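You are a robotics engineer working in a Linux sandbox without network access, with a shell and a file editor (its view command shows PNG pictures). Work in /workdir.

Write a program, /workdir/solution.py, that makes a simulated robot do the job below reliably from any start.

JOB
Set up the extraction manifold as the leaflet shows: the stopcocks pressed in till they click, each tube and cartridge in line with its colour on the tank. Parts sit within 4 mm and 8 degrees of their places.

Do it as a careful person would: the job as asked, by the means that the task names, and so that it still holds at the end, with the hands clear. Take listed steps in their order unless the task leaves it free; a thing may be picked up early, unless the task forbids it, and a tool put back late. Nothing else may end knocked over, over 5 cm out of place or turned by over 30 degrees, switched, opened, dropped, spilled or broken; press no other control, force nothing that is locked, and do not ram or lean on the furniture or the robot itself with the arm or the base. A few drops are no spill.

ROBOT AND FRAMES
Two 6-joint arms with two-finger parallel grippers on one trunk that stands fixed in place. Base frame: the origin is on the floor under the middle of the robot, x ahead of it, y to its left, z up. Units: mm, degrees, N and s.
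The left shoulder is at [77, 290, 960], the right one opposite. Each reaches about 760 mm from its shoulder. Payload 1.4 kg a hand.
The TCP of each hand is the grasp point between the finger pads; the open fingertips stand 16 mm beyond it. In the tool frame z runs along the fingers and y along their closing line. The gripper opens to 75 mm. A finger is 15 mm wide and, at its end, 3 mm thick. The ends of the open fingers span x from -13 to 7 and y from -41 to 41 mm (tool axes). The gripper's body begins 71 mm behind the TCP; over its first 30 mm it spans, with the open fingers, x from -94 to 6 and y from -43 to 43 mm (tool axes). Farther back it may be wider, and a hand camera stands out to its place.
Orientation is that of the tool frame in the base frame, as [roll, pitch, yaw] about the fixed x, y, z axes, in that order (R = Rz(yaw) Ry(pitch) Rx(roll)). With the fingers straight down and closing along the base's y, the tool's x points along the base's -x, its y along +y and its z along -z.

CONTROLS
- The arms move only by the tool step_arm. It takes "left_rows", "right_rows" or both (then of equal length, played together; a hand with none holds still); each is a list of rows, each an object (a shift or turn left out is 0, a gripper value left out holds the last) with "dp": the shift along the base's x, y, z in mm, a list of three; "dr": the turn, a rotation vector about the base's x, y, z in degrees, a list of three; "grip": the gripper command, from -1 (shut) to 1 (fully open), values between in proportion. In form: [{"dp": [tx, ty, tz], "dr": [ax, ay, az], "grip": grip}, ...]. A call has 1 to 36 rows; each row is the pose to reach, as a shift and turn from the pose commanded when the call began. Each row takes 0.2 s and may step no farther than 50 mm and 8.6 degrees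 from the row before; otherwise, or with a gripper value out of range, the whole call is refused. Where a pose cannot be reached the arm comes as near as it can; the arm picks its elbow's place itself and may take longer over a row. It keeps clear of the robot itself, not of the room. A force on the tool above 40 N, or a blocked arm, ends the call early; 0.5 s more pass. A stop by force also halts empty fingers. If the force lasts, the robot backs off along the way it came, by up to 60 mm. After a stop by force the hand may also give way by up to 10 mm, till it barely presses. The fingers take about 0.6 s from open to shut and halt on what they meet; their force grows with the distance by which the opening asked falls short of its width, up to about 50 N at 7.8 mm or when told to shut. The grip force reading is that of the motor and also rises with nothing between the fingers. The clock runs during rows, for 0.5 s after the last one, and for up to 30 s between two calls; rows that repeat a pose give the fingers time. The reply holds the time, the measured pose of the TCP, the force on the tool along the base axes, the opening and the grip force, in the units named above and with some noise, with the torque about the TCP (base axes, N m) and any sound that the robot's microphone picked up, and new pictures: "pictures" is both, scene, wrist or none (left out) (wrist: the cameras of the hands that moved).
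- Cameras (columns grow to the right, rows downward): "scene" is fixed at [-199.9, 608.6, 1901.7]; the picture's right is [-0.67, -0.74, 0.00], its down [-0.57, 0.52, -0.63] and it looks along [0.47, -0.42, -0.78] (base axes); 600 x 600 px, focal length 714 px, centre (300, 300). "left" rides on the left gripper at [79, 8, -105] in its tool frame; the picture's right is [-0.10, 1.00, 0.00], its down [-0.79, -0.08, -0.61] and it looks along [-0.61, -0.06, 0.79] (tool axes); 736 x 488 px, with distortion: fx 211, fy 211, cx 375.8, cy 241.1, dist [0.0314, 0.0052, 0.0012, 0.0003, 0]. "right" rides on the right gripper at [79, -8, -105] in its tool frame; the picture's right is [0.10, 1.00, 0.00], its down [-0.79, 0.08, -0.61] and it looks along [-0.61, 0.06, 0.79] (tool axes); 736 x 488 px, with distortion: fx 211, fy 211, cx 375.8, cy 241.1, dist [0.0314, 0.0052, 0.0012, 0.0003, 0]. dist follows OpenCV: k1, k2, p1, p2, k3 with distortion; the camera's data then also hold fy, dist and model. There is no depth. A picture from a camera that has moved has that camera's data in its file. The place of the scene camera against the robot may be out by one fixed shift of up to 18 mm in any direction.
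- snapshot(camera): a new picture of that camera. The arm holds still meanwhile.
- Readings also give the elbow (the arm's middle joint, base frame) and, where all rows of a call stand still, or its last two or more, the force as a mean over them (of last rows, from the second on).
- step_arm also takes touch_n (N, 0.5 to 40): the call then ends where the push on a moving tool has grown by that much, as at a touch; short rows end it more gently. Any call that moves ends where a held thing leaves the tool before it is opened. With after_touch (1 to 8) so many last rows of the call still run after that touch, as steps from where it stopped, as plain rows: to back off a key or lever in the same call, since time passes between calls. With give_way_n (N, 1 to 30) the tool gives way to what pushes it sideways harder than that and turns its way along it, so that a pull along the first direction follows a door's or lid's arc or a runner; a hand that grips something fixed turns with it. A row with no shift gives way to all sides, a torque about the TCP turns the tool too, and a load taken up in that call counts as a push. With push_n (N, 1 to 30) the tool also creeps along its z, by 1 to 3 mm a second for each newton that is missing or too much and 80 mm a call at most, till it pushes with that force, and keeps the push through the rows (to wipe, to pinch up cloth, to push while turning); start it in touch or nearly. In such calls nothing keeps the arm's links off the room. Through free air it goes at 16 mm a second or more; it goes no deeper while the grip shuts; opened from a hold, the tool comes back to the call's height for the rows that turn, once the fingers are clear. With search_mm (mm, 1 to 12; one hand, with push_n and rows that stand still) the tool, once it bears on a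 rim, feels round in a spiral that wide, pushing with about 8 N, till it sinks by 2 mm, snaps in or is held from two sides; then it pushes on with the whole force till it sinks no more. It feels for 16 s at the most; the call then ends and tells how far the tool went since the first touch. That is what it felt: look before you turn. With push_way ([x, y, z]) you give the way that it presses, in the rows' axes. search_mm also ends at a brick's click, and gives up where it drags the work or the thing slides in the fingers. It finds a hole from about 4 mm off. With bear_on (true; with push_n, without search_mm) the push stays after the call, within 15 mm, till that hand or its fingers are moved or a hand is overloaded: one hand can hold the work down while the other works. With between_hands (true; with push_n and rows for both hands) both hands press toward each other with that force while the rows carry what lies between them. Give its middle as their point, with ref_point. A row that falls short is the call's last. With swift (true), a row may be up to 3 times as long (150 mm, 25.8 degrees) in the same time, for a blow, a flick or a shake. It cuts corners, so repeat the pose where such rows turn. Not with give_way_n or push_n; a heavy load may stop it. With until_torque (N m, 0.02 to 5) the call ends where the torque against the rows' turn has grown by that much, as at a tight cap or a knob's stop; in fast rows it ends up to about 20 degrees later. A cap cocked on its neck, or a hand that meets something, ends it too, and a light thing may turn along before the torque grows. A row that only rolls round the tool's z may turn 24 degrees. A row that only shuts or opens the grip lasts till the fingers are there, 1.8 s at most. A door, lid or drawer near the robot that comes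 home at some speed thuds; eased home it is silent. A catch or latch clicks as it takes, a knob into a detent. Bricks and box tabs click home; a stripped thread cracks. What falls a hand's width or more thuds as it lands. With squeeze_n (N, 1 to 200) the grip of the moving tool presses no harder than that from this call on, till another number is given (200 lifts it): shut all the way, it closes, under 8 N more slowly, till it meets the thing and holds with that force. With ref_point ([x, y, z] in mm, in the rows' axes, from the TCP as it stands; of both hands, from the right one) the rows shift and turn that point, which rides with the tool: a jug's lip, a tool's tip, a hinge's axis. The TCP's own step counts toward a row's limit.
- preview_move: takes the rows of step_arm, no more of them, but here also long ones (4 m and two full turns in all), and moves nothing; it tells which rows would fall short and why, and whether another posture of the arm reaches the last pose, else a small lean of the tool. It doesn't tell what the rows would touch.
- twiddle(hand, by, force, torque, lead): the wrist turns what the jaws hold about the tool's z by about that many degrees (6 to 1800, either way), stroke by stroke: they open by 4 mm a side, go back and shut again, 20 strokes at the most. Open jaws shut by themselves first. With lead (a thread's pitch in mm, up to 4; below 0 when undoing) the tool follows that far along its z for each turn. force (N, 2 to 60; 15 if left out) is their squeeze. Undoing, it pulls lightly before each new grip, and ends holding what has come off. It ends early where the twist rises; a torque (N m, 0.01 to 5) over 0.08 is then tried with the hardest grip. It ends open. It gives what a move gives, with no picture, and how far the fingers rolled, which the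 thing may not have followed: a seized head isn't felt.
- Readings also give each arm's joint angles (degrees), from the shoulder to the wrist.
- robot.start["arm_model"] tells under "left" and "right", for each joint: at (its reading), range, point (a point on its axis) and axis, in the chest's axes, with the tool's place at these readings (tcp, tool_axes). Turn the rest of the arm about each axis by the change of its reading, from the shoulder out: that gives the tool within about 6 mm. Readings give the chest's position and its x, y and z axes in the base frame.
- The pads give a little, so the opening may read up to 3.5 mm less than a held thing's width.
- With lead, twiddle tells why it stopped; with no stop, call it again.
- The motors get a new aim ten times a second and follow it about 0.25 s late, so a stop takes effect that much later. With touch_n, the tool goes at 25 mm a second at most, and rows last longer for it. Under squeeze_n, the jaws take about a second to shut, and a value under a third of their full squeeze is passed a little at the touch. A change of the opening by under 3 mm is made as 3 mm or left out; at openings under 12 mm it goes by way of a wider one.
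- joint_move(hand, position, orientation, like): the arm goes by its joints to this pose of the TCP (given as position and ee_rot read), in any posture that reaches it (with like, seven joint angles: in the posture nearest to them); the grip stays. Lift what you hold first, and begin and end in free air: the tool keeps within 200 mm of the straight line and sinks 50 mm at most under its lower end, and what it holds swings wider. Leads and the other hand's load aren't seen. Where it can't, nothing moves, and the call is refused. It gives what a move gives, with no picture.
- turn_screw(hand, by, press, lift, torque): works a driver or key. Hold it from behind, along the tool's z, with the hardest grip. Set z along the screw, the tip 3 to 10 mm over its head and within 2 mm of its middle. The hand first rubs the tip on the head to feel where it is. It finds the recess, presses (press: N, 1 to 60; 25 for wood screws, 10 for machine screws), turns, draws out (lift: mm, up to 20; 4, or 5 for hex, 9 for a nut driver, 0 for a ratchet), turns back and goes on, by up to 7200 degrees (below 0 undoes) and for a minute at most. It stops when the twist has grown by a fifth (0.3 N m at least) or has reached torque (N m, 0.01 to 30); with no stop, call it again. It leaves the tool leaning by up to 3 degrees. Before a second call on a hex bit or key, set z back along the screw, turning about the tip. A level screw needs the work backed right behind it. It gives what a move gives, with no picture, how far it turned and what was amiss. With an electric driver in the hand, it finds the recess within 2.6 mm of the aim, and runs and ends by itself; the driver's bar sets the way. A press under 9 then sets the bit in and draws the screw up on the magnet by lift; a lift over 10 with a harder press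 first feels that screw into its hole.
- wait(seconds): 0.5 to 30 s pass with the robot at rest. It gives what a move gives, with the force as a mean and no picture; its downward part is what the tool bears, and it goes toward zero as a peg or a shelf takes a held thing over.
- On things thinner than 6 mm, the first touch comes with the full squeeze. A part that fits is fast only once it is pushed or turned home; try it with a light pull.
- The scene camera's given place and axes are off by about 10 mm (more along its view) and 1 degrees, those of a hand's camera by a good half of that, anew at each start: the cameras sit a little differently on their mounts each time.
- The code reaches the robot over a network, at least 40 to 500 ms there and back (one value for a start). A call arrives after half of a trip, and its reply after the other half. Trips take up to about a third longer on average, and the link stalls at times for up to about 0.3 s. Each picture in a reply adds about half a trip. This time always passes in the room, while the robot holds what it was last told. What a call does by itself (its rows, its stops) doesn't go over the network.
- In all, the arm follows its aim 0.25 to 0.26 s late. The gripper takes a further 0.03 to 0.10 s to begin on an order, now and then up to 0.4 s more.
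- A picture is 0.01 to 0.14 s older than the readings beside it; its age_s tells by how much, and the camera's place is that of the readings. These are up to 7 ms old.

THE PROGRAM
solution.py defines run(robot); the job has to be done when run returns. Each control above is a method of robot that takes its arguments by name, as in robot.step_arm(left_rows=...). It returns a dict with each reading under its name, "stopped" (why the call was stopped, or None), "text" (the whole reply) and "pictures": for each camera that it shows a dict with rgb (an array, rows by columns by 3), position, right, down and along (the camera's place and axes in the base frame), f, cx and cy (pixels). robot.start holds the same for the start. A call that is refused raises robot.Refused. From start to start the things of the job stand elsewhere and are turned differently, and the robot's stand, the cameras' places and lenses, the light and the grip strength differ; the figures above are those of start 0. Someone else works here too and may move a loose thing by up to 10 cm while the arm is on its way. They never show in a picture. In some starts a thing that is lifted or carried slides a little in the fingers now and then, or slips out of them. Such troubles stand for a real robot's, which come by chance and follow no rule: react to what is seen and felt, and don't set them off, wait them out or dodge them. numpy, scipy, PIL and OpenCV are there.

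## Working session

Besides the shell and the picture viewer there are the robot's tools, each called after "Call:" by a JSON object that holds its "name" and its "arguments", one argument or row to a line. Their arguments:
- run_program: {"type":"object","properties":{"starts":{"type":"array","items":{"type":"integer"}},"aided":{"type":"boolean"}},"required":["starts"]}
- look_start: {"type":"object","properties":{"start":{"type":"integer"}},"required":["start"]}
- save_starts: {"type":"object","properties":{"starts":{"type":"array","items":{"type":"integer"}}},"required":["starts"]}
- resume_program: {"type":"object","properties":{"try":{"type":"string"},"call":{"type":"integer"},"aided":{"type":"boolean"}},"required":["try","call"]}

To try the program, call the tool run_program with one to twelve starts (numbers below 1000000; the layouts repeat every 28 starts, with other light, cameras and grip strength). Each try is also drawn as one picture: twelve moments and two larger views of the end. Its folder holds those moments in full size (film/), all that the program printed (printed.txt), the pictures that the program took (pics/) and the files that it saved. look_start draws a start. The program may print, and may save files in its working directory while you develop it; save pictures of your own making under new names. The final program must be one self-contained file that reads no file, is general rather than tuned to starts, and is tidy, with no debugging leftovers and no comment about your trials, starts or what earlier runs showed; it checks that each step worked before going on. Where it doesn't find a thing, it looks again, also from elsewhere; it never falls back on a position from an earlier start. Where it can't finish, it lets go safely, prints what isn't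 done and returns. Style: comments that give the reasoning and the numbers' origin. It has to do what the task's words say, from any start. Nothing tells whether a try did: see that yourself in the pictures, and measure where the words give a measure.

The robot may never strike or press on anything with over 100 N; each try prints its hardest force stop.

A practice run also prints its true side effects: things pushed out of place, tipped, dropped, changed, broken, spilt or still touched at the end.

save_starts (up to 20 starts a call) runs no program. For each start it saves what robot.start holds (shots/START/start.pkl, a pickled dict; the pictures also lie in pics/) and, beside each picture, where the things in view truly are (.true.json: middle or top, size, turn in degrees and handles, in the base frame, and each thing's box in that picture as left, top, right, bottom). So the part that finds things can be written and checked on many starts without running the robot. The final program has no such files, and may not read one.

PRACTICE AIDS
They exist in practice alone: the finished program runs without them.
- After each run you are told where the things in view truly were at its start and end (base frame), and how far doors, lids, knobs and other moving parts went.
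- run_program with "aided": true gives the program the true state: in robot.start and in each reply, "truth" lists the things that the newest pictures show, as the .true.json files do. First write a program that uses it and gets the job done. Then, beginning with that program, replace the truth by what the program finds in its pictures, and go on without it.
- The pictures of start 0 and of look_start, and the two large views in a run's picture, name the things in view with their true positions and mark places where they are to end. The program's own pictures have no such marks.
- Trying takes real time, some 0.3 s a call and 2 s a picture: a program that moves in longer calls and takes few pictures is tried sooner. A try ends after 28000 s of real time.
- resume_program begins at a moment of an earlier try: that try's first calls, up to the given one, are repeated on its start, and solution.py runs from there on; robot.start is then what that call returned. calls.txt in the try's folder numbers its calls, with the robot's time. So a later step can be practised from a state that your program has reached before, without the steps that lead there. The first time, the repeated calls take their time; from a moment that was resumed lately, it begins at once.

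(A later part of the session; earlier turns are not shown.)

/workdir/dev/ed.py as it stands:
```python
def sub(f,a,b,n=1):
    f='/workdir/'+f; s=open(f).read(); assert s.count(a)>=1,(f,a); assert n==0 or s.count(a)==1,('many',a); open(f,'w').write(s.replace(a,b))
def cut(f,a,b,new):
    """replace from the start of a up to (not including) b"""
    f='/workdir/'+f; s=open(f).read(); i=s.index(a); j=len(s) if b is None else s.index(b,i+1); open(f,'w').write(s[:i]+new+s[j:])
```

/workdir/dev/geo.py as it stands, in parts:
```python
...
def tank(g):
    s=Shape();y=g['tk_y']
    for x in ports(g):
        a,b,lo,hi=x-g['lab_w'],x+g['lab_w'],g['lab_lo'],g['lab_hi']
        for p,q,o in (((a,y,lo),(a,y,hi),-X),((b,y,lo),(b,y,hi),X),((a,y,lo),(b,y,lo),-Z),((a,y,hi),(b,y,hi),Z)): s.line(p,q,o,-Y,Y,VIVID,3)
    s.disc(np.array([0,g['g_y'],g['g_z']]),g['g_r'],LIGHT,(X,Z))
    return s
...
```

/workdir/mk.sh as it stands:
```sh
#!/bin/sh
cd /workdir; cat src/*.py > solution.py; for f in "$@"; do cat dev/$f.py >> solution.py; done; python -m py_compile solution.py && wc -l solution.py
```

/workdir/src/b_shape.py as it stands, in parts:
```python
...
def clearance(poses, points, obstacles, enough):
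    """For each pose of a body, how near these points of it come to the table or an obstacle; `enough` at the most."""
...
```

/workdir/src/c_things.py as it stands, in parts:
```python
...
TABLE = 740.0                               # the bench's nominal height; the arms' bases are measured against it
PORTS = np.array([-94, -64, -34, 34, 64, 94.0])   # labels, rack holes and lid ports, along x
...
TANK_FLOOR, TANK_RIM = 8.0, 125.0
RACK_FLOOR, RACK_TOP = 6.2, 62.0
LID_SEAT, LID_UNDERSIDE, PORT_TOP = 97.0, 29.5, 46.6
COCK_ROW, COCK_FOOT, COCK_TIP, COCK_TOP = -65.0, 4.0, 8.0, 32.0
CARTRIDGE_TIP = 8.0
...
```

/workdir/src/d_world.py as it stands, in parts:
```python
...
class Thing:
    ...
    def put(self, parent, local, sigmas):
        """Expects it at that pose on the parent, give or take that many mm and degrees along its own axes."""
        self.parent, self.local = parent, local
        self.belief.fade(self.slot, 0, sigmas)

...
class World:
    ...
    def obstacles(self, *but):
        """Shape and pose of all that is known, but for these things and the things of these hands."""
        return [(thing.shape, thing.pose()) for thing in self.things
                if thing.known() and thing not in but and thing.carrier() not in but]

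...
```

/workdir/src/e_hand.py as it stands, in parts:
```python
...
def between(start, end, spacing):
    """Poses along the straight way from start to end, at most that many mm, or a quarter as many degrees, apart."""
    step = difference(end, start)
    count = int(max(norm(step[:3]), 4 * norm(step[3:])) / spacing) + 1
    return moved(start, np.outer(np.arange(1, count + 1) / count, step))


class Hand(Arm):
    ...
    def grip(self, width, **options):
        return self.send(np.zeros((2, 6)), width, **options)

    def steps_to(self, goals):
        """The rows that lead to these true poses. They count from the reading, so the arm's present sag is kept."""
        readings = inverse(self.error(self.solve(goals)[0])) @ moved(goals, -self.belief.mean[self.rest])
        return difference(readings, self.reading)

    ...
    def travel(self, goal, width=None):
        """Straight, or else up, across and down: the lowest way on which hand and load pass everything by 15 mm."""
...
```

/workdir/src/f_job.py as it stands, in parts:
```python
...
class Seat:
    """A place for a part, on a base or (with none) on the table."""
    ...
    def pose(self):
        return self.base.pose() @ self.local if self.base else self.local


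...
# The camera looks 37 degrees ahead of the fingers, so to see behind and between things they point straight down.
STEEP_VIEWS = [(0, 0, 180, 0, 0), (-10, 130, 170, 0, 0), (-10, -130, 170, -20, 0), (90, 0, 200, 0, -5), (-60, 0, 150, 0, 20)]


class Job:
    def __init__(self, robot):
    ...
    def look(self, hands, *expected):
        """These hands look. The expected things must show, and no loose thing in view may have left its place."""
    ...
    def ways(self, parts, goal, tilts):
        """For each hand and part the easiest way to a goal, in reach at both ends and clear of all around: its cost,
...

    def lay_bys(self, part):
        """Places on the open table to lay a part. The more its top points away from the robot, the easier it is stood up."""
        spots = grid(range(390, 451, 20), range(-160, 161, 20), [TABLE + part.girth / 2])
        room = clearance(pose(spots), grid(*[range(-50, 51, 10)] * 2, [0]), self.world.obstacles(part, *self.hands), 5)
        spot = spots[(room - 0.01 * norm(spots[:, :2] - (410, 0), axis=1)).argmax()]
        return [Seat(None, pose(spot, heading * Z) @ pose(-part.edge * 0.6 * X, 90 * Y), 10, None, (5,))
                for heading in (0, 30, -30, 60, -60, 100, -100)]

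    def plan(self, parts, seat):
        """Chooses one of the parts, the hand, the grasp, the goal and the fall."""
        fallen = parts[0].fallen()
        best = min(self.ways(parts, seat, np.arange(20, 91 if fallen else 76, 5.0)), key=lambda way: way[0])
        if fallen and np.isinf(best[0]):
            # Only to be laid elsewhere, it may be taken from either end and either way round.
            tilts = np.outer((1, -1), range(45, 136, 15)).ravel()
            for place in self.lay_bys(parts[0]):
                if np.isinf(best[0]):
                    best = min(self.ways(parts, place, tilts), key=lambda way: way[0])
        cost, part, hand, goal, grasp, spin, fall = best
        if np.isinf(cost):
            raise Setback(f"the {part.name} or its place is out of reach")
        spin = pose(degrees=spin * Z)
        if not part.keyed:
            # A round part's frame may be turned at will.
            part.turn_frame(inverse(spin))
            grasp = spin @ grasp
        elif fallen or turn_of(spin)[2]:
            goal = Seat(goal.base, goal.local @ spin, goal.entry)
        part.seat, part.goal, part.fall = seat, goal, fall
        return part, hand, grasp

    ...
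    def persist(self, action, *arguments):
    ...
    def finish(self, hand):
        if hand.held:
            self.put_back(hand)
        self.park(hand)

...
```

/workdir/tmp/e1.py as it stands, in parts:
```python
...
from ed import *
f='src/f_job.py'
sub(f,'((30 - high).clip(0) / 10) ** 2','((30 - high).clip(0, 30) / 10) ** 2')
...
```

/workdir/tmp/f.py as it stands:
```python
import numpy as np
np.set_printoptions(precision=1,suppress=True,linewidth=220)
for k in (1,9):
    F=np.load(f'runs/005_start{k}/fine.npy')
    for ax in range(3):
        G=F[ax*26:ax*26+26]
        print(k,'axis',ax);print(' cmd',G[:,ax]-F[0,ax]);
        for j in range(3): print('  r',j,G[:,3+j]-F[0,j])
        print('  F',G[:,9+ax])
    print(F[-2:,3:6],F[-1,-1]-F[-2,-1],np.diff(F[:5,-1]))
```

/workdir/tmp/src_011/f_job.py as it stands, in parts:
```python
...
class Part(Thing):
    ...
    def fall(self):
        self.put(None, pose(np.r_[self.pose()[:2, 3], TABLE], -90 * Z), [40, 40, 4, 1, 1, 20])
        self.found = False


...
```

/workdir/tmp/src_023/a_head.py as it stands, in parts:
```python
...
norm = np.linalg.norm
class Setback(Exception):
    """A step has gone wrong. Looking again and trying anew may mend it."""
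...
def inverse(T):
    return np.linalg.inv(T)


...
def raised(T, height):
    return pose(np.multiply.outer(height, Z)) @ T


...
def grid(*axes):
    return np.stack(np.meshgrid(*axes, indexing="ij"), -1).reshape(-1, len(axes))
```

```bash
cd /workdir/dev; export OMP_NUM_THREADS=1 OPENBLAS_NUM_THREADS=1; python - <<'E'
from ed import *
cut('src/f_job.py','    def lay_bys(self, part):','        cost, part, hand, goal, grasp, spin, fall = best','''    def easiest(self, parts, goal, tilts):
        return min(self.ways(parts, goal, np.array(tilts, float)), key=lambda way: way[0])

    def detour(self, part, seat):
        """The easiest way to lay a fallen part on the open table, turned so that it can be stood up from there."""
        spots = grid(range(370, 431, 20), range(-160, 161, 20), [TABLE + part.girth / 2])
        room = clearance(pose(spots), grid(*[range(-50, 51, 10)] * 2, [0]), self.world.obstacles(part, *self.hands), 5)
        spot, lying = spots[(room - 0.01 * norm(spots[:, :2] - (390, 0), axis=1)).argmax()], part.local
        for heading in (90, -90, 130, -130, 50, -50, 0):
            place = Seat(None, pose(spot, heading * Z) @ pose(-part.edge * 0.6 * X, 90 * Y), 10, None, (5,))
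            # Only to be laid elsewhere, it may be taken from either end and either way round.
            way = self.easiest([part], place, np.outer((1, -1), range(45, 136, 15)).ravel())
            part.local = place.local
            onward = self.easiest([part], seat, TILTS)
            part.local = lying
            if np.isfinite(way[0] + onward[0]):
                return way
        raise Setback(f"the {part.name} lies out of reach")

    def plan(self, parts, seat):
        """Chooses one of the parts, the hand, the grasp, the goal and the fall."""
        fallen = parts[0].fallen()
        best = self.easiest(parts, seat, TILTS if fallen else TILTS[:-3])
        if fallen and np.isinf(best[0]):
            best = self.detour(parts[0], seat)
''')
sub('src/f_job.py','''(-60, 0, 150, 0, 20)]
''','''(-60, 0, 150, 0, 20)]
# How far the fingers may lean against a part's axis. The last three are needed only for a part that lies.
TILTS = range(20, 91, 5)
''')
E
cd ..; ./mk.sh; cd dev
(python t38.py s 3 430 -60 > /tmp/a.txt & python t38.py s 7 540 -260 > /tmp/b.txt; wait); cat /tmp/a.txt /tmp/b.txt; (python t38.py c 20 460 -20 > /tmp/a.txt & python t38.py t 12 430 150 > /tmp/b.txt; wait); cat /tmp/a.txt /tmp/b.txt
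```

```text
1706 solution.py
s 3 (430, -60) yaw 0 side 1 port 0 : R-160/120 lay89 f5 q8,107,31>17,66,-47 | R-170/85 turn-50 q49,101,-38>-46,87,0 | L110/30 q42,79,-18>46,106,29
s 3 (430, -60) yaw 45 side -1 port 1 : R-20/135 lay89 f5 q-25,79,-10>-1,53,-46 | R-20/85 turn100 q63,93,-41>-16,160,14 | L40/50 q53,137,66>16,57,-32
s 3 (430, -60) yaw 90 side 1 port 2 : R-170/80 turn-40 q50,104,-44>-42,69,-3 | L110/35 q31,87,-2>43,112,35
s 3 (430, -60) yaw 135 side -1 port 3 : R-20/75 turn89 q41,105,-88>16,159,44 | R80/60 q9,48,-30>23,139,41
s 3 (430, -60) yaw 180 side 1 port 4 : L-160/75 lay89 f5 q45,100,45>32,78,-49 | R-170/75 turn0 q67,106,-34>23,18,-52 | R130/35 q37,88,-2>37,88,-2
s 3 (430, -60) yaw 225 side -1 port 5 : L-10/65 turn40 q52,116,-74>-8,53,-19 | R110/40 q29,71,-22>25,101,13
s 3 (430, -60) yaw 270 side 1 port 0 : R-160/90 lay-89 f5 q47,90,-54>49,90,-45 | L-160/85 turn-59 q63,93,-41>-26,168,25 | L110/35 q36,71,-28>37,109,29
s 3 (430, -60) yaw 315 side -1 port 1 : R-20/135 lay89 f5 q38,135,87>-1,53,-46 | R-20/85 turn100 q63,93,-41>-16,160,14 | L40/50 q53,137,66>16,57,-32
37s
s 7 (540, -260) yaw 0 side 1 port 0 : R-160/105 lay89 f5 q39,91,4>35,79,-45 | R-170/85 turn-50 q49,101,-38>-46,72,-1 | L90/30 q42,75,-26>40,102,22
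s 7 (540, -260) yaw 45 side -1 port 1 : R-20/105 lay89 f5 q42,80,-38>35,79,-45 | R-20/85 turn89 q63,93,-41>-20,159,13 | L40/45 q60,133,70>16,69,-21
s 7 (540, -260) yaw 90 side 1 port 2 : R-170/60 turn-20 q56,121,-64>30,42,-38 | L90/35 q31,95,8>38,108,27
s 7 (540, -260) yaw 135 side -1 port 3 : R-20/75 lay-89 f5 q40,101,51>32,78,-49 | L-10/85 turn50 q49,101,-38>-61,68,-1 | L40/45 q29,117,31>18,77,-13
s 7 (540, -260) yaw 180 side 1 port 4 : R-160/75 lay-89 f5 q31,91,4>32,78,-49 | L-160/85 turn-89 q63,93,-41>-29,163,16 | L100/50 q32,53,-38>37,129,43
s 7 (540, -260) yaw 225 side -1 port 5 : R-20/75 lay-89 f5 q37,79,-41>32,78,-49 | L-10/75 turn40 q67,106,-34>-34,63,-7 | R90/40 q30,76,-16>32,106,20
s 7 (540, -260) yaw 270 side 1 port 0 : R-160/85 turn-59 q54,84,85>-47,72,-1 | L100/30 q42,75,-26>44,107,32
s 7 (540, -260) yaw 315 side -1 port 1 : R-10/90 turn80 q50,82,42>-40,160,0 | L40/40 q50,125,57>25,72,-22
40s
in collision 0.2
in collision 7.9
in collision 8.0
in collision 2.3
in collision 2.0
in collision 8.0
in collision 8.0
in collision 3.0
1s
t 12 (430, 150) yaw 0 side 1 port 0 : R0/135 lay89 f5 q29,125,45>-1,55,-43 | R110/90 f30 q61,90,-40>-56,120,0
t 12 (430, 150) yaw 45 side -1 port 1 : L100/85 f30 q35,79,52>-74,129,4
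t 12 (430, 150) yaw 90 side 1 port 2 : L90/85 f30 q33,85,97>-76,120,2
t 12 (430, 150) yaw 135 side -1 port 3 : L0/90 lay89 f5 q38,89,-22>46,89,-47 | R110/90 f30 q61,90,-40>-75,109,0
t 12 (430, 150) yaw 180 side 1 port 4 : L0/90 lay89 f5 q38,89,22>46,89,-47 | R140/90 f30 q61,90,-40>-77,64,0
t 12 (430, 150) yaw 225 side -1 port 5 : L30/50 f6 q28,130,-83>8,65,-22
t 12 (430, 150) yaw 270 side 1 port 0 : L100/70 f20 q51,111,-46>-43,121,13
t 12 (430, 150) yaw 315 side -1 port 1 : L0/120 lay-130 f5 q-4,88,-21>45,59,-89 | L90/55 f12 q53,125,-59>-15,108,13
75s
```

```bash
cd /workdir/dev; export OMP_NUM_THREADS=1 OPENBLAS_NUM_THREADS=1; sed -i 's/,ob,8)/,ob,12)/g' t38.py
(python t38.py c 20 420 -20 > /tmp/a.txt & python t38.py c 12 540 -260 > /tmp/b.txt; wait); cat /tmp/a.txt /tmp/b.txt; cat ex9.py; for r in 124 119 113; do grep -n '!!' ../runs/021_start$r/log.txt | head -2; ls ../runs/021_start$r/s0*.pkl | wc -l; done; grep '^6[0-4][0-9] ' ../runs/021_start124/log.txt | cut -c1-170 | tail -32
```

```text
c 20 (420, -20) yaw 0 side 1 port 0 : R0/135 lay89 f5 q-9,119,34>-1,54,-45 | R140/85 q65,93,-40>-32,106,1
c 20 (420, -20) yaw 45 side -1 port 1 : R0/135 lay89 f5 q-23,83,-6>-1,54,-45 | R140/85 q65,93,-40>-38,105,1
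c 20 (420, -20) yaw 90 side 1 port 2 : R140/90 q43,97,-43>-52,104,0
c 20 (420, -20) yaw 135 side -1 port 3 : R150/50 q57,128,-71>19,87,-2
c 20 (420, -20) yaw 180 side 1 port 4 : L0/75 lay89 f5 q35,100,43>31,78,-49 | R150/85 q65,93,-40>-54,83,0
c 20 (420, -20) yaw 225 side -1 port 5 : L100/90 q54,90,-85>-61,120,0
c 20 (420, -20) yaw 270 side 1 port 0 : L100/90 q52,97,-40>-63,93,0
c 20 (420, -20) yaw 315 side -1 port 1 : R0/135 lay89 f5 q47,135,92>-1,54,-45 | R140/85 q65,93,-40>-38,105,1
16s
c 12 (540, -260) yaw 0 side 1 port 0 : R0/105 lay89 f5 q40,91,4>36,79,-44 | R130/85 q65,93,-40>-37,94,0
c 12 (540, -260) yaw 45 side -1 port 1 : R140/90 q57,98,-33>-49,78,0
c 12 (540, -260) yaw 90 side 1 port 2 : R160/70 q49,112,-68>-2,53,-15
c 12 (540, -260) yaw 135 side -1 port 3 : R0/75 lay-89 f5 q39,101,51>31,78,-49 | L60/85 q65,93,-40>-54,86,0
c 12 (540, -260) yaw 180 side 1 port 4 : R0/75 lay-89 f5 q30,91,4>31,78,-49 | L100/85 q65,93,-40>-41,143,6
c 12 (540, -260) yaw 225 side -1 port 5 : R0/75 lay-89 f5 q36,79,-41>31,78,-49 | L100/85 q65,93,-40>-37,145,7
c 12 (540, -260) yaw 270 side 1 port 0 : R130/80 q55,79,82>-27,94,0
c 12 (540, -260) yaw 315 side -1 port 1 : R140/90 q52,82,42>-49,78,0
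20s

def _press(self, tag):
    angles, (tool, points, axes) = self.angles, self.links(self.angles[None])
    levers = np.cross(axes[0], tool[0, :3, 3] - points[0]) / 1000
    aims, demand = [tool[0]], np.zeros(3)
    for force in np.arange(0, 40, 2.0):
        demand += 2 * Z + (0.2, 0.2, 0.4) * (force * Z - self.force)
        aim = self.links((angles - np.degrees(levers @ demand / self.STIFFNESS))[None])[0][0]
        offset = difference(aim, aims[0]); lag = difference(aim, self.links(self.angles[None])[0][0])
        if self.held.clicked or norm(self.force) > 35: break
        rep = self.send(np.outer([1 / 3, 2 / 3, 1, 1, 1], difference(aim, aims[-1])), pictures="wrist")
        _p(tag, "offset %.0f %.1f lag %.0f %.1f" % (norm(offset[:3]), norm(offset[3:]), norm(lag[:3]), norm(lag[3:])), self.force, self.reading[:3, 3], _ht(self.reading), self.width, rep["stopped"], rep.get("heard"), "pic")
        cv2.imwrite("p%04d.jpg" % _N[0], rep["pictures"][self.name]["rgb"][::-1, ::-1, ::-1])
        if rep["stopped"]:
            _p(rep["text"][-900:]); self.send(np.zeros((3, 6))); return
        aims.append(aim)
    self.send(difference(np.array(aims[::-1] + aims[:1]), aims[-1]))
def _exp(robot):
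    job = _resumed(robot, TRIES); hand = [h for h in job.hands if h.held][0]; part = hand.held; seat = part.seat
    def see(tag):
        part.loosen([0, 0, 0, 0, 0, 8])
        for h in (hand, hand.other): h.look()
        _p(tag, "part-seat", difference(part.pose(), seat.pose()), "hand", _ht(hand.pose()), "lid", job.lid.pose()[:3, 3], heading_of(job.lid.pose()[:3, 0]), robot.calls[-1][2][hand.name + "_wrist_torque"])
    job.lower(hand, seat.pose(), seat.entry, 0.8); see("before")
    _press(hand, "first"); see("after press")
    for a in (6, 6, -6, -6):
        hand.nudge(part.pose(), np.r_[0, 0, 0, 0, 0, a]); job.lid.jolt(); see("twist %d" % a)
    part.clicked = False; _press(hand, "second"); see("after second")
    job.release(hand, seat); see("released")
_run = _exp
TRIES = [("016_start48", "016_start48/s0509.pkl")]
612:505 !! Setback: the stopcock has not clicked
713:589 !! Setback: the stopcock has not clicked
235
592:491 !! Setback: the stopcock has not clicked
661:549 !! Setback: the stopcock has slipped out of the fingers
211
599:494 !! Setback: the stopcock has slipped out of the fingers
632:516 !! Setback: the stopcock is not found
193
622 * release lid [ 0.9  1.3 -1.1 -0.1 -0.2 -0.1] rack [ 0.5 -0.1 -0.6 -0.  -0.4 -0.1] real 1727 cpu 168
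623   look l jump [ 0.4  0.3 -0.3] tank 0.93 cartrB 1.00 rack 0.28 lid 0.96 stopc 0.77 cartr 0.85 
624   look r jump [ 0.  -0.2 -0.1] rack 0.28 lid 0.92 stopc 0.59 
624 * plan stopcock 18 right (110, 45) spin 0.0 fall 0 room [6.6 7. ] slack [374.1  54. ]
625     step r 13 [-230.2 -168.4 -137.3] [ 1.9 -9.5  1.2]  -> [363.5, -282.2, 835.7] F [2.0, -0.3, -1.0] w 26.2 0.1 
626     step r 1 [ -0.2  -1.7 -10.1] [ 0.4 -0.7  0. ]  -> [363.7, -283.6, 826.9] F [0.8, 1.3, 1.0] w 26.2 0.1 
627   look r jump [0.3 0.8 0.3] tank 0.91 cartrB 0.71 rack 0.42 lid 0.92 tube 0.36 stopc 0.85 cartr 0.96 
628     step r 4 [-0.4 -0.8 -6.6] [-0.1  0.1 -0.1]  -> [363.3, -285.2, 819.6] F [-0.3, 0.5, 1.5] w 26.2 0.0 
629     step r 6 [ -0.7   0.8 -31.6] [-0.2  0.2  0.1]  -> [361.1, -283.3, 787.6] F [-0.4, -0.9, 1.9] w 26.2 0.0 
630   look r jump [ 0.  -1.3 -0.2] tank 0.93 cartrB 0.90 rack 0.32 tube 0.41 stopc 0.78 cartr 1.00 
631     step r 3 [ 1.   0.3 -0.4] [ 0.  -0.2  0. ]  -> [363.3, -283.9, 787.1] F [-0.1, -0.8, 2.0] w 26.2 0.1 
632     step r 3 [-0.5  0.6 -0. ] [-0.   0.1  0.1]  -> [363.4, -283.5, 787.7] F [-0.3, 0.2, -1.4] w 26.2 0.1 
633     step r 3 [-0.6  0.3 -0.4] [-0.   0.2  0. ]  -> [362.1, -283.3, 787.2] F [-0.2, -0.1, -0.5] w 26.2 0.1 
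634     step r 2 [0. 0. 0.] [0. 0. 0.]  -> [362.5, -282.8, 787.6] F [-0.7, -0.1, 1.6] w 11.3 57.2 
635   look r jump [ 0.1 -0.4  0.2] tank 1.00 cartrB 0.96 rack 0.50 tube 0.39 stopc 0.80 cartr 1.00 
635 * pick stopcock 11.3 [ 0.2  0.1  0.1 -0.2  0.3  0.9]
636     step l 6 [ 46.5 117.1  30.1] [ 0.  -0.4  4.8]  -> [588.8, 168.9, 969.8] F [3.8, -1.2, 1.3] w 22.4 0.0 
636 * watch left [585.6 168.9 971.4] (-14, 35)
637     step r 8 [ 0.6 -0.3 45.5] [-0. -0.  0.]  -> [361.9, -282.7, 832.7] F [0.2, -0.7, -2.2] w 11.3 57.7 
638   look r jump [ 0.1 -0.5 -0.2] tank 0.99 cartrB 0.93 rack 0.31 lid 0.78 tube 0.39 stopc* 0.73 stopc 0.92 cartr 0.93 held [ 0.1 -0.2 -0.1 -0.2 -0.1  0.2]
639     step r 5 [  1.   -0.7 108.8] [-0. -0. -0.]  -> [364.9, -283.4, 943.0] F [-0.9, 0.3, -0.9] w 11.3 58.4 
640     step r 15 [194.7 298.8   3.2] [ 2.2 -0.2  2.5]  -> [418.5, -195.4, 941.0] F [1.8, 1.1, 1.1] w 0.0 42.2 ('EXTRA', {'stopped': 'stopped in row 5 (right hand): the h
640 !! Setback: the stopcock has slipped out of the fingers
641     step l 14 [-215.4  258.2   29.7] [ 0.3  4.9 14.6]  -> [373.6, 428.8, 998.3] F [2.0, 1.0, 1.7] w 22.4 0.0 
642     step r 5 [-110.6    0.9   33. ] [ -3.2  24.8 -16.6]  -> [309.0, -195.1, 974.5] F [0.5, 0.1, -0.7] w 75.0 0.1 
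643   look r jump [0.2 0.4 0.7] finge 1.00 tank 0.98 cartrB 0.87 rack 0.19 lid 0.95 tube 0.64 stopc 0.82 cartr 0.59 
644     step r 5 [ 21.7 -93.1 -43.3] [ -0.4   5.2 -15.4]  -> [329.1, -288.3, 932.7] F [-0.6, 0.5, 1.4] w 75.0 0.0 
645   look r jump [0.4 0.4 0.5] finge 1.00 tank 0.99 cartrB 0.91 rack 0.25 lid 0.82 tube 0.68 stopc 0.75 cartr 0.64 
646     step r 11 [  3.5 269.2  14.5] [  3.6 -15.6  44.9]  -> [333.1, -17.3, 944.8] F [-2.0, -1.4, -1.1] w 75.0 0.1 
647   look r jump [-0.5  0.1  0.5] finge 0.64 tank 1.00 cartrB 0.70 rack 0.34 lid 0.93 tube 0.00 stopc 0.93 cartr 0.75 
648     step r 8 [  47.5 -135.8   -9.6] [  1.   -5.4 -45.2]  -> [380.7, -152.8, 936.2] F [1.4, 1.4, 0.2] w 75.0 0.2 
649   look r jump [ 0.1  1.7 -0.1] finge 0.97 tank 0.99 cartrB 0.92 rack 0.39 lid 0.88 tube 0.00 stopc 0.71 cartr 0.74 
```

```bash
cd /workdir; cat > dev/ex11.py <<'E'


_DROP = [None]
_carry = Job.carry
def _carry2(self, hand, seat):
    if _DROP[0] is None: return _carry(self, hand, seat)
    share, _DROP[0] = _DROP[0], None
    part, go, legs = hand.held, hand.go, []
    hand.go(raised(hand.pose(), 45), 6); self.look([hand])
    hand.go = lambda goal, *a, **k: legs.append(goal)
    try: hand.travel(raised(seat.pose(), seat.entry + 15) @ inverse(part.pose()) @ hand.pose())
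    finally: del hand.go
    way = np.concatenate([between(a, b, 25) for a, b in zip([hand.pose()] + legs, legs)])
    way = way[:max(1, int(share * len(way)))]
    steps = hand.steps_to(way); held, hand.held = hand.held, None
    rows = [{"dp": s[:3].tolist(), "dr": s[3:].tolist(), "grip": -1 if k < len(steps) - 2 else 0} for k, s in enumerate(steps)]
    hand.robot.step_arm(**{hand.name + "_rows": rows}); hand.grip(40); hand.held = held
    _p("* dropped", part.name, self.world.things.index(part), part.pose()[:3, 3])
    hand.grip(0)
Job.carry = _carry2
def _run(robot):
    job = Job(robot); job.persist(job.survey)
    rng = np.random.default_rng(int(abs(job.tank.pose()[1, 3]) * 1000)); port = int(rng.integers(6)); x = PORTS[port]
    def step(parts, seat, drop):
        _DROP[0] = rng.uniform(0.1, 0.95) if drop else None
        try: job.persist(job.set_in, parts, seat); drop and print("RECOVERED", parts[0].name); return True
        except Setback as s:
            print("FAILED", parts[0].name, s)
            for hand in job.hands:
                try: job.finish(hand)
                except Setback as s: print("finish", s)
            for p in parts:
                if p.seat is seat: p.put(None, pose((500, 0, 0)), [.1] * 6); p.found = True; p.seat = Seat(None, np.eye(4), 1); p.votes[:] = 0
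    step([job.rack], Seat(job.tank, pose(TANK_FLOOR * Z), TANK_RIM - TANK_FLOOR, None, (0, 3)), False)
    step(job.tubes, Seat(job.rack, pose((x, 0, RACK_FLOOR)), RACK_TOP - RACK_FLOOR, port, (0, 6, 12, 20, 30)), True)
    step([job.lid], Seat(job.tank, pose(LID_SEAT * Z), LID_UNDERSIDE), False)
    seat = Seat(job.lid, pose((x, 0, PORT_TOP - COCK_TIP)), COCK_TIP)
    if not step(job.stopcocks, seat, True): step(job.stopcocks, seat, False)
    for cock in job.stopcocks:
        if cock.seat is seat: step(job.cartridges, Seat(cock, pose((COCK_TOP - CARTRIDGE_TIP) * Z), CARTRIDGE_TIP, port), True)
    for hand in job.hands: job.finish(hand)
_print = print
def print(*w):
    (_p if w[0] == "Setback:" else _print)(*(("!!",) if w[0] == "Setback:" else ()), *w)
E
./mk.sh debug ex11; df -h /workdir | tail -1; du -sh runs
```

```text
1845 solution.py
/dev/vda        252G   12G   70G  15% /
11G	runs
```

Call:
{"name": "run_program", "arguments": {
  "starts": [0,1,2,3,4,5,6,7]
}}

```text
start 0: the program ran to its end; ended at 890 s after 434 calls; force stops 0; side effects: none; picture: runs/024_start0/film.png
truly, at the start (base frame, mm): manifold tank middle [533.0, 38.0, 802.0], turned -81.0 degrees; manifold rack middle [570.0, -256.0, 803.0], turned -84.0 degrees; manifold lid middle [428.0, 374.0, 780.0], turned -95.0 degrees; collection tube middle [548.0, 304.0, 798.0], turned -95.0 degrees; collection tube middle [557.0, 424.0, 798.0], turned -95.0 degrees; collection tube middle [560.0, 464.0, 798.0], turned -95.0 degrees; collection tube middle [551.0, 344.0, 798.0], turned -95.0 degrees; collection tube middle [544.0, 264.0, 798.0], turned -95.0 degrees; collection tube middle [554.0, 384.0, 798.0], turned -95.0 degrees; extraction cartridge middle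 [459.0, -247.0, 785.0], turned -84.0 degrees; extraction cartridge middle [471.0, -367.0, 785.0], turned -84.0 degrees; extraction cartridge middle [463.0, -287.0, 785.0], turned -84.0 degrees; extraction cartridge middle [450.0, -168.0, 785.0], turned -84.0 degrees; extraction cartridge middle [454.0, -208.0, 785.0], turned -84.0 degrees; extraction cartridge middle [467.0, -327.0, 785.0], turned -84.0 degrees; stopcock middle [382.0, -175.0, 768.0], turned -84.0 degrees
truly, at the end (base frame, mm): manifold tank middle [533.0, 38.0, 802.0], turned -81.0 degrees; manifold rack middle [545.0, 52.0, 803.0], turned -81.0 degrees; manifold lid middle [544.0, 52.0, 869.0], turned -81.0 degrees; collection tube middle [560.0, 464.0, 798.0], turned -95.0 degrees; collection tube middle [560.0, -41.0, 804.0], turned 143.0 degrees; extraction cartridge middle [459.0, -247.0, 785.0], turned -84.0 degrees; extraction cartridge middle [471.0, -367.0, 785.0], turned -84.0 degrees; extraction cartridge middle [463.0, -287.0, 785.0], turned -84.0 degrees; extraction cartridge middle [450.0, -168.0, 785.0], turned -84.0 degrees; extraction cartridge middle [558.0, -41.0, 937.0], turned -74.0 degrees; extraction cartridge middle [467.0, -327.0, 785.0], turned -84.0 degrees; stopcock middle [311.0, -204.0, 745.0], turned 103.0 degrees; stopcock middle [554.0, -41.0, 892.0], turned -83.0 degrees; stopcock middle [390.0, -255.0, 768.0], turned -84.0 degrees; stopcock middle [394.0, -295.0, 768.0], turned -84.0 degrees; stopcock middle [398.0, -334.0, 768.0], turned -84.0 degrees
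182 RECOVERED tube
372 RECOVERED stopcock
430 RECOVERED cartridge
real 1659

start 1: the program ran to its end; ended at 1396 s after 620 calls; force stops 0; side effects: none; picture: runs/024_start1/film.png
truly, at the start (base frame, mm): manifold tank middle [529.0, 29.0, 802.0], turned -89.0 degrees; manifold rack middle [554.0, -263.0, 803.0], turned -88.0 degrees; manifold lid middle [416.0, 339.0, 780.0], turned -83.0 degrees; collection tube middle [547.0, 295.0, 798.0], turned -83.0 degrees; collection tube middle [532.0, 414.0, 798.0], turned -83.0 degrees; collection tube middle [527.0, 454.0, 798.0], turned -83.0 degrees; collection tube middle [542.0, 335.0, 798.0], turned -83.0 degrees; collection tube middle [552.0, 255.0, 798.0], turned -83.0 degrees; collection tube middle [537.0, 374.0, 798.0], turned -83.0 degrees; extraction cartridge middle [444.0, -246.0, 785.0], turned -88.0 degrees; extraction cartridge middle [447.0, -366.0, 785.0], turned -88.0 degrees; extraction cartridge middle [445.0, -286.0, 785.0], turned -88.0 degrees; extraction cartridge middle [442.0, -166.0, 785.0], turned -88.0 degrees; extraction cartridge middle [443.0, -206.0, 785.0], turned -88.0 degrees; extraction cartridge middle [446.0, -326.0, 785.0], turned -88.0 degrees; stopcock middle [373.0, -168.0, 768.0], turned -88.0 degrees
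truly, at the end (base frame, mm): manifold tank middle [529.0, 30.0, 802.0], turned -89.0 degrees; manifold rack middle [541.0, 40.0, 803.0], turned -89.0 degrees; manifold lid middle [540.0, 43.0, 869.0], turned -89.0 degrees; collection tube middle [547.0, 295.0, 798.0], turned -84.0 degrees; collection tube middle [609.0, 311.0, 752.0], turned 88.0 degrees; collection tube middle [527.0, 454.0, 798.0], turned -83.0 degrees; collection tube middle [542.0, 335.0, 798.0], turned -83.0 degrees; collection tube middle [552.0, 255.0, 798.0], turned -83.0 degrees; collection tube middle [537.0, 374.0, 798.0], turned -83.0 degrees; extraction cartridge middle [512.0, 95.0, 883.0], turned -30.0 degrees; extraction cartridge middle [447.0, -366.0, 785.0], turned -88.0 degrees; extraction cartridge middle [445.0, -286.0, 785.0], turned -88.0 degrees; extraction cartridge middle [442.0, -166.0, 785.0], turned -88.0 degrees; extraction cartridge middle [443.0, -206.0, 785.0], turned -88.0 degrees; extraction cartridge middle [446.0, -326.0, 785.0], turned -88.0 degrees; stopcock middle [542.0, 139.0, 892.0], turned 122.0 degrees
94 FAILED tube the tube lies out of reach
270 FAILED stopcock the stopcock is not where it should be
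618 FAILED cartridge the cartridge is not where it should be
real 3141

start 2: the program ran to its end; ended at 1232 s after 570 calls; force stops 0; side effects: none; picture: runs/024_start2/film.png
truly, at the start (base frame, mm): manifold tank middle [549.0, 67.0, 802.0], turned -92.0 degrees; manifold rack middle [551.0, -272.0, 803.0], turned -94.0 degrees; manifold lid middle [433.0, 365.0, 780.0], turned -91.0 degrees; collection tube middle [557.0, 303.0, 798.0], turned -91.0 degrees; collection tube middle [559.0, 423.0, 798.0], turned -91.0 degrees; collection tube middle [559.0, 463.0, 798.0], turned -91.0 degrees; collection tube middle [558.0, 343.0, 798.0], turned -91.0 degrees; collection tube middle [557.0, 263.0, 798.0], turned -91.0 degrees; collection tube middle [558.0, 383.0, 798.0], turned -91.0 degrees; extraction cartridge middle [443.0, -244.0, 785.0], turned -94.0 degrees; extraction cartridge middle [435.0, -364.0, 785.0], turned -94.0 degrees; extraction cartridge middle [440.0, -284.0, 785.0], turned -94.0 degrees; extraction cartridge middle [448.0, -164.0, 785.0], turned -94.0 degrees; extraction cartridge middle [446.0, -204.0, 785.0], turned -94.0 degrees; extraction cartridge middle [437.0, -324.0, 785.0], turned -94.0 degrees; stopcock middle [380.0, -159.0, 768.0], turned -94.0 degrees
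truly, at the end (base frame, mm): manifold tank middle [549.0, 67.0, 802.0], turned -92.0 degrees; manifold rack middle [563.0, 78.0, 803.0], turned -92.0 degrees; manifold lid middle [564.0, 77.0, 869.0], turned -92.0 degrees; collection tube middle [557.0, 303.0, 798.0], turned -91.0 degrees; collection tube middle [559.0, 423.0, 798.0], turned -91.0 degrees; collection tube middle [559.0, 463.0, 798.0], turned -91.0 degrees; collection tube middle [442.0, 345.0, 756.0], turned 25.0 degrees; collection tube middle [558.0, 383.0, 798.0], turned -91.0 degrees; extraction cartridge middle [443.0, -244.0, 785.0], turned -94.0 degrees; extraction cartridge middle [435.0, -364.0, 785.0], turned -94.0 degrees; extraction cartridge middle [440.0, -284.0, 785.0], turned -94.0 degrees; extraction cartridge middle [448.0, -164.0, 785.0], turned -94.0 degrees; extraction cartridge middle [446.0, -204.0, 785.0], turned -94.0 degrees; extraction cartridge middle [437.0, -324.0, 785.0], turned -94.0 degrees; stopcock middle [380.0, -159.0, 768.0], turned -94.0 degrees; stopcock middle [561.0, 72.0, 906.0], turned -84.0 degrees
254 FAILED tube the tube is not found
 reply = self.robot.step_arm(**{self.name + "_rows": rows}, **options)
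  File "solution.py", line 1721, in call
    rep = getattr(s.r, n)(**k); _N[0] += 1
           ~~~~~~~~~~~~^^
Refused: the rows must be a list of 1 to 36 entries

real 2076

start 3: the program ran to its end; ended at 1468 s after 854 calls; force stops 0; side effects: none; picture: runs/024_start3/film.png
truly, at the start (base frame, mm): manifold tank middle [535.0, 50.0, 802.0], turned -96.0 degrees; manifold rack middle [550.0, -246.0, 803.0], turned -91.0 degrees; manifold lid middle [409.0, 365.0, 780.0], turned -89.0 degrees; collection tube middle [535.0, 307.0, 798.0], turned -89.0 degrees; collection tube middle [533.0, 427.0, 798.0], turned -89.0 degrees; collection tube middle [533.0, 467.0, 798.0], turned -89.0 degrees; collection tube middle [535.0, 347.0, 798.0], turned -89.0 degrees; collection tube middle [536.0, 267.0, 798.0], turned -89.0 degrees; collection tube middle [534.0, 387.0, 798.0], turned -89.0 degrees; extraction cartridge middle [440.0, -225.0, 785.0], turned -91.0 degrees; extraction cartridge middle [439.0, -345.0, 785.0], turned -91.0 degrees; extraction cartridge middle [440.0, -265.0, 785.0], turned -91.0 degrees; extraction cartridge middle [441.0, -145.0, 785.0], turned -91.0 degrees; extraction cartridge middle [441.0, -185.0, 785.0], turned -91.0 degrees; extraction cartridge middle [440.0, -305.0, 785.0], turned -91.0 degrees; stopcock middle [372.0, -144.0, 768.0], turned -91.0 degrees
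truly, at the end (base frame, mm): manifold tank middle [535.0, 50.0, 802.0], turned -96.0 degrees; manifold rack middle [547.0, 61.0, 803.0], turned -96.0 degrees; manifold lid middle [550.0, 61.0, 869.0], turned -96.0 degrees; collection tube middle [535.0, 307.0, 798.0], turned -89.0 degrees; collection tube middle [533.0, 427.0, 798.0], turned -89.0 degrees; collection tube middle [533.0, 467.0, 798.0], turned -89.0 degrees; collection tube middle [535.0, 347.0, 798.0], turned -89.0 degrees; collection tube middle [537.0, 221.0, 775.0], turned -64.0 degrees; collection tube middle [534.0, 387.0, 798.0], turned -89.0 degrees; extraction cartridge middle [440.0, -227.0, 785.0], turned -91.0 degrees; extraction cartridge middle [438.0, -347.0, 785.0], turned -91.0 degrees; extraction cartridge middle [440.0, -267.0, 785.0], turned -91.0 degrees; extraction cartridge middle [442.0, -147.0, 785.0], turned -91.0 degrees; extraction cartridge middle [441.0, -187.0, 785.0], turned -91.0 degrees; extraction cartridge middle [544.0, -3.0, 937.0], turned 157.0 degrees; stopcock middle [373.0, -145.0, 768.0], turned -91.0 degrees
103 FAILED tube the tube lies out of reach
772 RECOVERED stopcock
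852 RECOVERED cartridge
real 3428

start 4: the program ran to its end; ended at 561 s after 245 calls; force stops 0; side effects: none; picture: runs/024_start4/film.png
truly, at the start (base frame, mm): manifold tank middle [505.0, 6.0, 802.0], turned -81.0 degrees; manifold rack middle [615.0, -305.0, 803.0], turned -82.0 degrees; manifold lid middle [467.0, 332.0, 780.0], turned -96.0 degrees; collection tube middle [585.0, 259.0, 798.0], turned -96.0 degrees; collection tube middle [598.0, 378.0, 798.0], turned -96.0 degrees; collection tube middle [602.0, 418.0, 798.0], turned -96.0 degrees; collection tube middle [589.0, 299.0, 798.0], turned -96.0 degrees; collection tube middle [581.0, 219.0, 798.0], turned -96.0 degrees; collection tube middle [593.0, 338.0, 798.0], turned -96.0 degrees; extraction cartridge middle [504.0, -300.0, 785.0], turned -82.0 degrees; extraction cartridge middle [520.0, -419.0, 785.0], turned -82.0 degrees; extraction cartridge middle [509.0, -340.0, 785.0], turned -82.0 degrees; extraction cartridge middle [493.0, -221.0, 785.0], turned -82.0 degrees; extraction cartridge middle [498.0, -261.0, 785.0], turned -82.0 degrees; extraction cartridge middle [515.0, -380.0, 785.0], turned -82.0 degrees; stopcock middle [424.0, -231.0, 768.0], turned -82.0 degrees
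truly, at the end (base frame, mm): manifold tank middle [505.0, 6.0, 802.0], turned -81.0 degrees; manifold rack middle [516.0, 18.0, 803.0], turned -81.0 degrees; manifold lid middle [517.0, 19.0, 869.0], turned -81.0 degrees; collection tube middle [585.0, 259.0, 798.0], turned -96.0 degrees; collection tube middle [598.0, 378.0, 798.0], turned -96.0 degrees; collection tube middle [602.0, 418.0, 798.0], turned -96.0 degrees; collection tube middle [589.0, 299.0, 798.0], turned -96.0 degrees; collection tube middle [598.0, 125.0, 748.0], turned -9.0 degrees; collection tube middle [594.0, 338.0, 798.0], turned -96.0 degrees; extraction cartridge middle [504.0, -300.0, 785.0], turned -82.0 degrees; extraction cartridge middle [520.0, -419.0, 785.0], turned -82.0 degrees; extraction cartridge middle [509.0, -340.0, 785.0], turned -82.0 degrees; extraction cartridge middle [493.0, -221.0, 785.0], turned -82.0 degrees; extraction cartridge middle [504.0, -117.0, 762.0], turned 29.0 degrees; extraction cartridge middle [515.0, -380.0, 785.0], turned -82.0 degrees; stopcock middle [449.0, -188.0, 747.0], turned -17.0 degrees
96 FAILED tube the tube lies out of reach
172 FAILED stopcock the stopcock lies out of reach
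244 FAILED cartridge the cartridge lies out of reach
real 1981

start 5: the program ran to its end; ended at 1047 s after 422 calls; force stops 0; side effects: none; picture: runs/024_start5/film.png
truly, at the start (base frame, mm): manifold tank middle [513.0, 28.0, 802.0], turned -77.0 degrees; manifold rack middle [566.0, -269.0, 803.0], turned -95.0 degrees; manifold lid middle [421.0, 387.0, 780.0], turned -99.0 degrees; collection tube middle [536.0, 309.0, 798.0], turned -99.0 degrees; collection tube middle [554.0, 427.0, 798.0], turned -99.0 degrees; collection tube middle [560.0, 467.0, 798.0], turned -99.0 degrees; collection tube middle [542.0, 348.0, 798.0], turned -99.0 degrees; collection tube middle [530.0, 269.0, 798.0], turned -99.0 degrees; collection tube middle [548.0, 388.0, 798.0], turned -99.0 degrees; extraction cartridge middle [458.0, -239.0, 785.0], turned -95.0 degrees; extraction cartridge middle [447.0, -359.0, 785.0], turned -95.0 degrees; extraction cartridge middle [455.0, -279.0, 785.0], turned -95.0 degrees; extraction cartridge middle [466.0, -159.0, 785.0], turned -95.0 degrees; extraction cartridge middle [462.0, -199.0, 785.0], turned -95.0 degrees; extraction cartridge middle [451.0, -319.0, 785.0], turned -95.0 degrees; stopcock middle [397.0, -153.0, 768.0], turned -95.0 degrees
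truly, at the end (base frame, mm): manifold tank middle [513.0, 28.0, 802.0], turned -77.0 degrees; manifold rack middle [524.0, 41.0, 803.0], turned -77.0 degrees; manifold lid middle [522.0, 43.0, 869.0], turned -76.0 degrees; collection tube middle [536.0, 309.0, 798.0], turned -99.0 degrees; collection tube middle [554.0, 427.0, 798.0], turned -99.0 degrees; collection tube middle [560.0, 467.0, 798.0], turned -99.0 degrees; collection tube middle [618.0, 65.0, 748.0], turned -85.0 degrees; collection tube middle [530.0, 269.0, 798.0], turned -99.0 degrees; collection tube middle [548.0, 388.0, 798.0], turned -99.0 degrees; extraction cartridge middle [458.0, -239.0, 785.0], turned -95.0 degrees; extraction cartridge middle [447.0, -359.0, 785.0], turned -95.0 degrees; extraction cartridge middle [159.0, -72.0, 54.0], turned 135.0 degrees; extraction cartridge middle [466.0, -159.0, 785.0], turned -95.0 degrees; extraction cartridge middle [462.0, -199.0, 785.0], turned -95.0 degrees; extraction cartridge middle [451.0, -319.0, 785.0], turned -95.0 degrees; stopcock middle [397.0, -153.0, 768.0], turned -95.0 degrees
96 FAILED tube the tube lies out of reach
246 RECOVERED stopcock
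421 FAILED cartridge the cartridge is not found
real 2527

start 6: the program ran to its end; ended at 767 s after 376 calls; force stops 1, the hardest at 58 N; side effects: none; picture: runs/024_start6/film.png
truly, at the start (base frame, mm): manifold tank middle [557.0, 50.0, 802.0], turned -94.0 degrees; manifold rack middle [574.0, -281.0, 803.0], turned -91.0 degrees; manifold lid middle [414.0, 354.0, 780.0], turned -88.0 degrees; collection tube middle [540.0, 297.0, 798.0], turned -88.0 degrees; collection tube middle [537.0, 417.0, 798.0], turned -88.0 degrees; collection tube middle [536.0, 457.0, 798.0], turned -88.0 degrees; collection tube middle [539.0, 337.0, 798.0], turned -88.0 degrees; collection tube middle [542.0, 257.0, 798.0], turned -88.0 degrees; collection tube middle [538.0, 377.0, 798.0], turned -88.0 degrees; extraction cartridge middle [465.0, -259.0, 785.0], turned -91.0 degrees; extraction cartridge middle [462.0, -379.0, 785.0], turned -91.0 degrees; extraction cartridge middle [464.0, -299.0, 785.0], turned -91.0 degrees; extraction cartridge middle [467.0, -179.0, 785.0], turned -91.0 degrees; extraction cartridge middle [466.0, -219.0, 785.0], turned -91.0 degrees; extraction cartridge middle [463.0, -339.0, 785.0], turned -91.0 degrees; stopcock middle [398.0, -177.0, 768.0], turned -91.0 degrees
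truly, at the end (base frame, mm): manifold tank middle [519.0, 55.0, 802.0], turned -74.0 degrees; manifold rack middle [526.0, 70.0, 803.0], turned -74.0 degrees; manifold lid middle [530.0, 68.0, 869.0], turned -74.0 degrees; collection tube middle [540.0, 297.0, 798.0], turned -88.0 degrees; collection tube middle [537.0, 417.0, 798.0], turned -88.0 degrees; collection tube middle [536.0, 457.0, 798.0], turned -88.0 degrees; collection tube middle [539.0, 337.0, 798.0], turned -88.0 degrees; collection tube middle [542.0, 8.0, 805.0], turned -82.0 degrees; collection tube middle [538.0, 377.0, 798.0], turned -88.0 degrees; extraction cartridge middle [465.0, -259.0, 785.0], turned -91.0 degrees; extraction cartridge middle [462.0, -379.0, 785.0], turned -91.0 degrees; extraction cartridge middle [464.0, -299.0, 785.0], turned -91.0 degrees; extraction cartridge middle [467.0, -179.0, 785.0], turned -91.0 degrees; extraction cartridge middle [466.0, -219.0, 785.0], turned -91.0 degrees; extraction cartridge middle [589.0, -86.0, 748.0], turned -112.0 degrees; stopcock middle [398.0, -177.0, 768.0], turned -91.0 degrees
239 FAILED tube the tube is not found
347 RECOVERED stopcock
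374 FAILED cartridge the cartridge lies out of reach
real 1487

start 7: the program ran to its end; ended at 664 s after 255 calls; force stops 0; side effects: none; picture: runs/024_start7/film.png
truly, at the start (base frame, mm): manifold tank middle [541.0, 49.0, 802.0], turned -84.0 degrees; manifold rack middle [562.0, -284.0, 803.0], turned -91.0 degrees; manifold lid middle [404.0, 364.0, 780.0], turned -90.0 degrees; collection tube middle [529.0, 304.0, 798.0], turned -90.0 degrees; collection tube middle [529.0, 424.0, 798.0], turned -90.0 degrees; collection tube middle [529.0, 464.0, 798.0], turned -90.0 degrees; collection tube middle [529.0, 344.0, 798.0], turned -90.0 degrees; collection tube middle [530.0, 264.0, 798.0], turned -90.0 degrees; collection tube middle [529.0, 384.0, 798.0], turned -90.0 degrees; extraction cartridge middle [453.0, -262.0, 785.0], turned -91.0 degrees; extraction cartridge middle [450.0, -382.0, 785.0], turned -91.0 degrees; extraction cartridge middle [452.0, -302.0, 785.0], turned -91.0 degrees; extraction cartridge middle [455.0, -182.0, 785.0], turned -91.0 degrees; extraction cartridge middle [454.0, -222.0, 785.0], turned -91.0 degrees; extraction cartridge middle [451.0, -342.0, 785.0], turned -91.0 degrees; stopcock middle [386.0, -180.0, 768.0], turned -91.0 degrees
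truly, at the end (base frame, mm): manifold tank middle [541.0, 49.0, 802.0], turned -84.0 degrees; manifold rack middle [552.0, 60.0, 803.0], turned -84.0 degrees; manifold lid middle [553.0, 60.0, 869.0], turned -84.0 degrees; collection tube middle [586.0, 238.0, 748.0], turned -22.0 degrees; collection tube middle [529.0, 424.0, 798.0], turned -90.0 degrees; collection tube middle [529.0, 464.0, 798.0], turned -90.0 degrees; collection tube middle [529.0, 344.0, 798.0], turned -90.0 degrees; collection tube middle [530.0, 264.0, 798.0], turned -90.0 degrees; collection tube middle [529.0, 384.0, 798.0], turned -90.0 degrees; extraction cartridge middle [544.0, 107.0, 883.0], turned -87.0 degrees; extraction cartridge middle [450.0, -382.0, 785.0], turned -91.0 degrees; extraction cartridge middle [452.0, -302.0, 785.0], turned -91.0 degrees; extraction cartridge middle [455.0, -182.0, 785.0], turned -91.0 degrees; extraction cartridge middle [454.0, -222.0, 785.0], turned -91.0 degrees; extraction cartridge middle [451.0, -342.0, 785.0], turned -91.0 degrees; stopcock middle [368.0, -56.0, 745.0], turned 55.0 degrees
97 FAILED tube the tube lies out of reach
180 FAILED stopcock the stopcock lies out of reach
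254 FAILED cartridge the cartridge lies out of reach
real 2094
```

```bash
cd /workdir/runs; grep -l "slipped out" 0{1,2}*/log.txt; for r in 021_start124 021_start119 021_start113; do grep -B5 "slipped out" $r/log.txt | grep "step" | cut -c1-330; done; grep -h "slipped\|slid" -l */printed.txt 2>/dev/null | head -20; ls 021_start124 | grep -v '^[sv][0-9]'
```

```text
011_start13/log.txt
021_start113/log.txt
021_start119/log.txt
021_start124/log.txt
024_start0/log.txt
024_start1/log.txt
024_start2/log.txt
024_start3/log.txt
024_start4/log.txt
024_start5/log.txt
024_start6/log.txt
024_start7/log.txt
637     step r 8 [ 0.6 -0.3 45.5] [-0. -0.  0.]  -> [361.9, -282.7, 832.7] F [0.2, -0.7, -2.2] w 11.3 57.7 
639     step r 5 [  1.   -0.7 108.8] [-0. -0. -0.]  -> [364.9, -283.4, 943.0] F [-0.9, 0.3, -0.9] w 11.3 58.4 
640     step r 15 [194.7 298.8   3.2] [ 2.2 -0.2  2.5]  -> [418.5, -195.4, 941.0] F [1.8, 1.1, 1.1] w 0.0 42.2 ('EXTRA', {'stopped': 'stopped in row 5 (right hand): the held thing left the tool; the commanded pose is now the measured one', 'heard': 'thud'})
546     step l 6 [ 48.4 125.2  29.9] [ -3.2 -15.3  -1.8]  -> [579.6, 250.2, 973.7] F [4.8, -0.4, 0.7] w 22.4 0.1 
547     step r 8 [ 0.5 -0.  44.8] [ 0. -0.  0.]  -> [384.0, -261.1, 817.5] F [-0.5, -0.6, -3.0] w 11.2 53.5 
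549     step r 5 [  1.1  -0.  120.2] [ 0.  -0.1  0. ]  -> [387.1, -260.6, 935.8] F [0.6, 0.5, -2.0] w 0.0 38.5 ('EXTRA', {'stopped': 'stopped in row 5 (right hand): the held thing left the tool; the commanded pose is now the measured one', 'heard': 'thud'})
492     step l 8 [ 0.3  0.9 45.1] [-0.  0. -0.]  -> [374.9, -166.7, 830.8] F [0.0, -1.7, -1.4] w 11.3 50.8 
494     step l 5 [  0.1   3.1 107.8] [-1.3 -0.9  0. ]  -> [375.1, -163.0, 941.8] F [-1.3, -0.1, 1.1] w 0.0 36.5 ('EXTRA', {'stopped': 'stopped in row 5 (left hand): the held thing left the tool; the commanded pose is now the measured one', 'heard': 'thud'})
011_start13/printed.txt
021_start113/printed.txt
021_start119/printed.txt
021_start124/printed.txt
calls.pkl
calls.txt
film
film.png
log.txt
pics
printed.txt
solution.py
```

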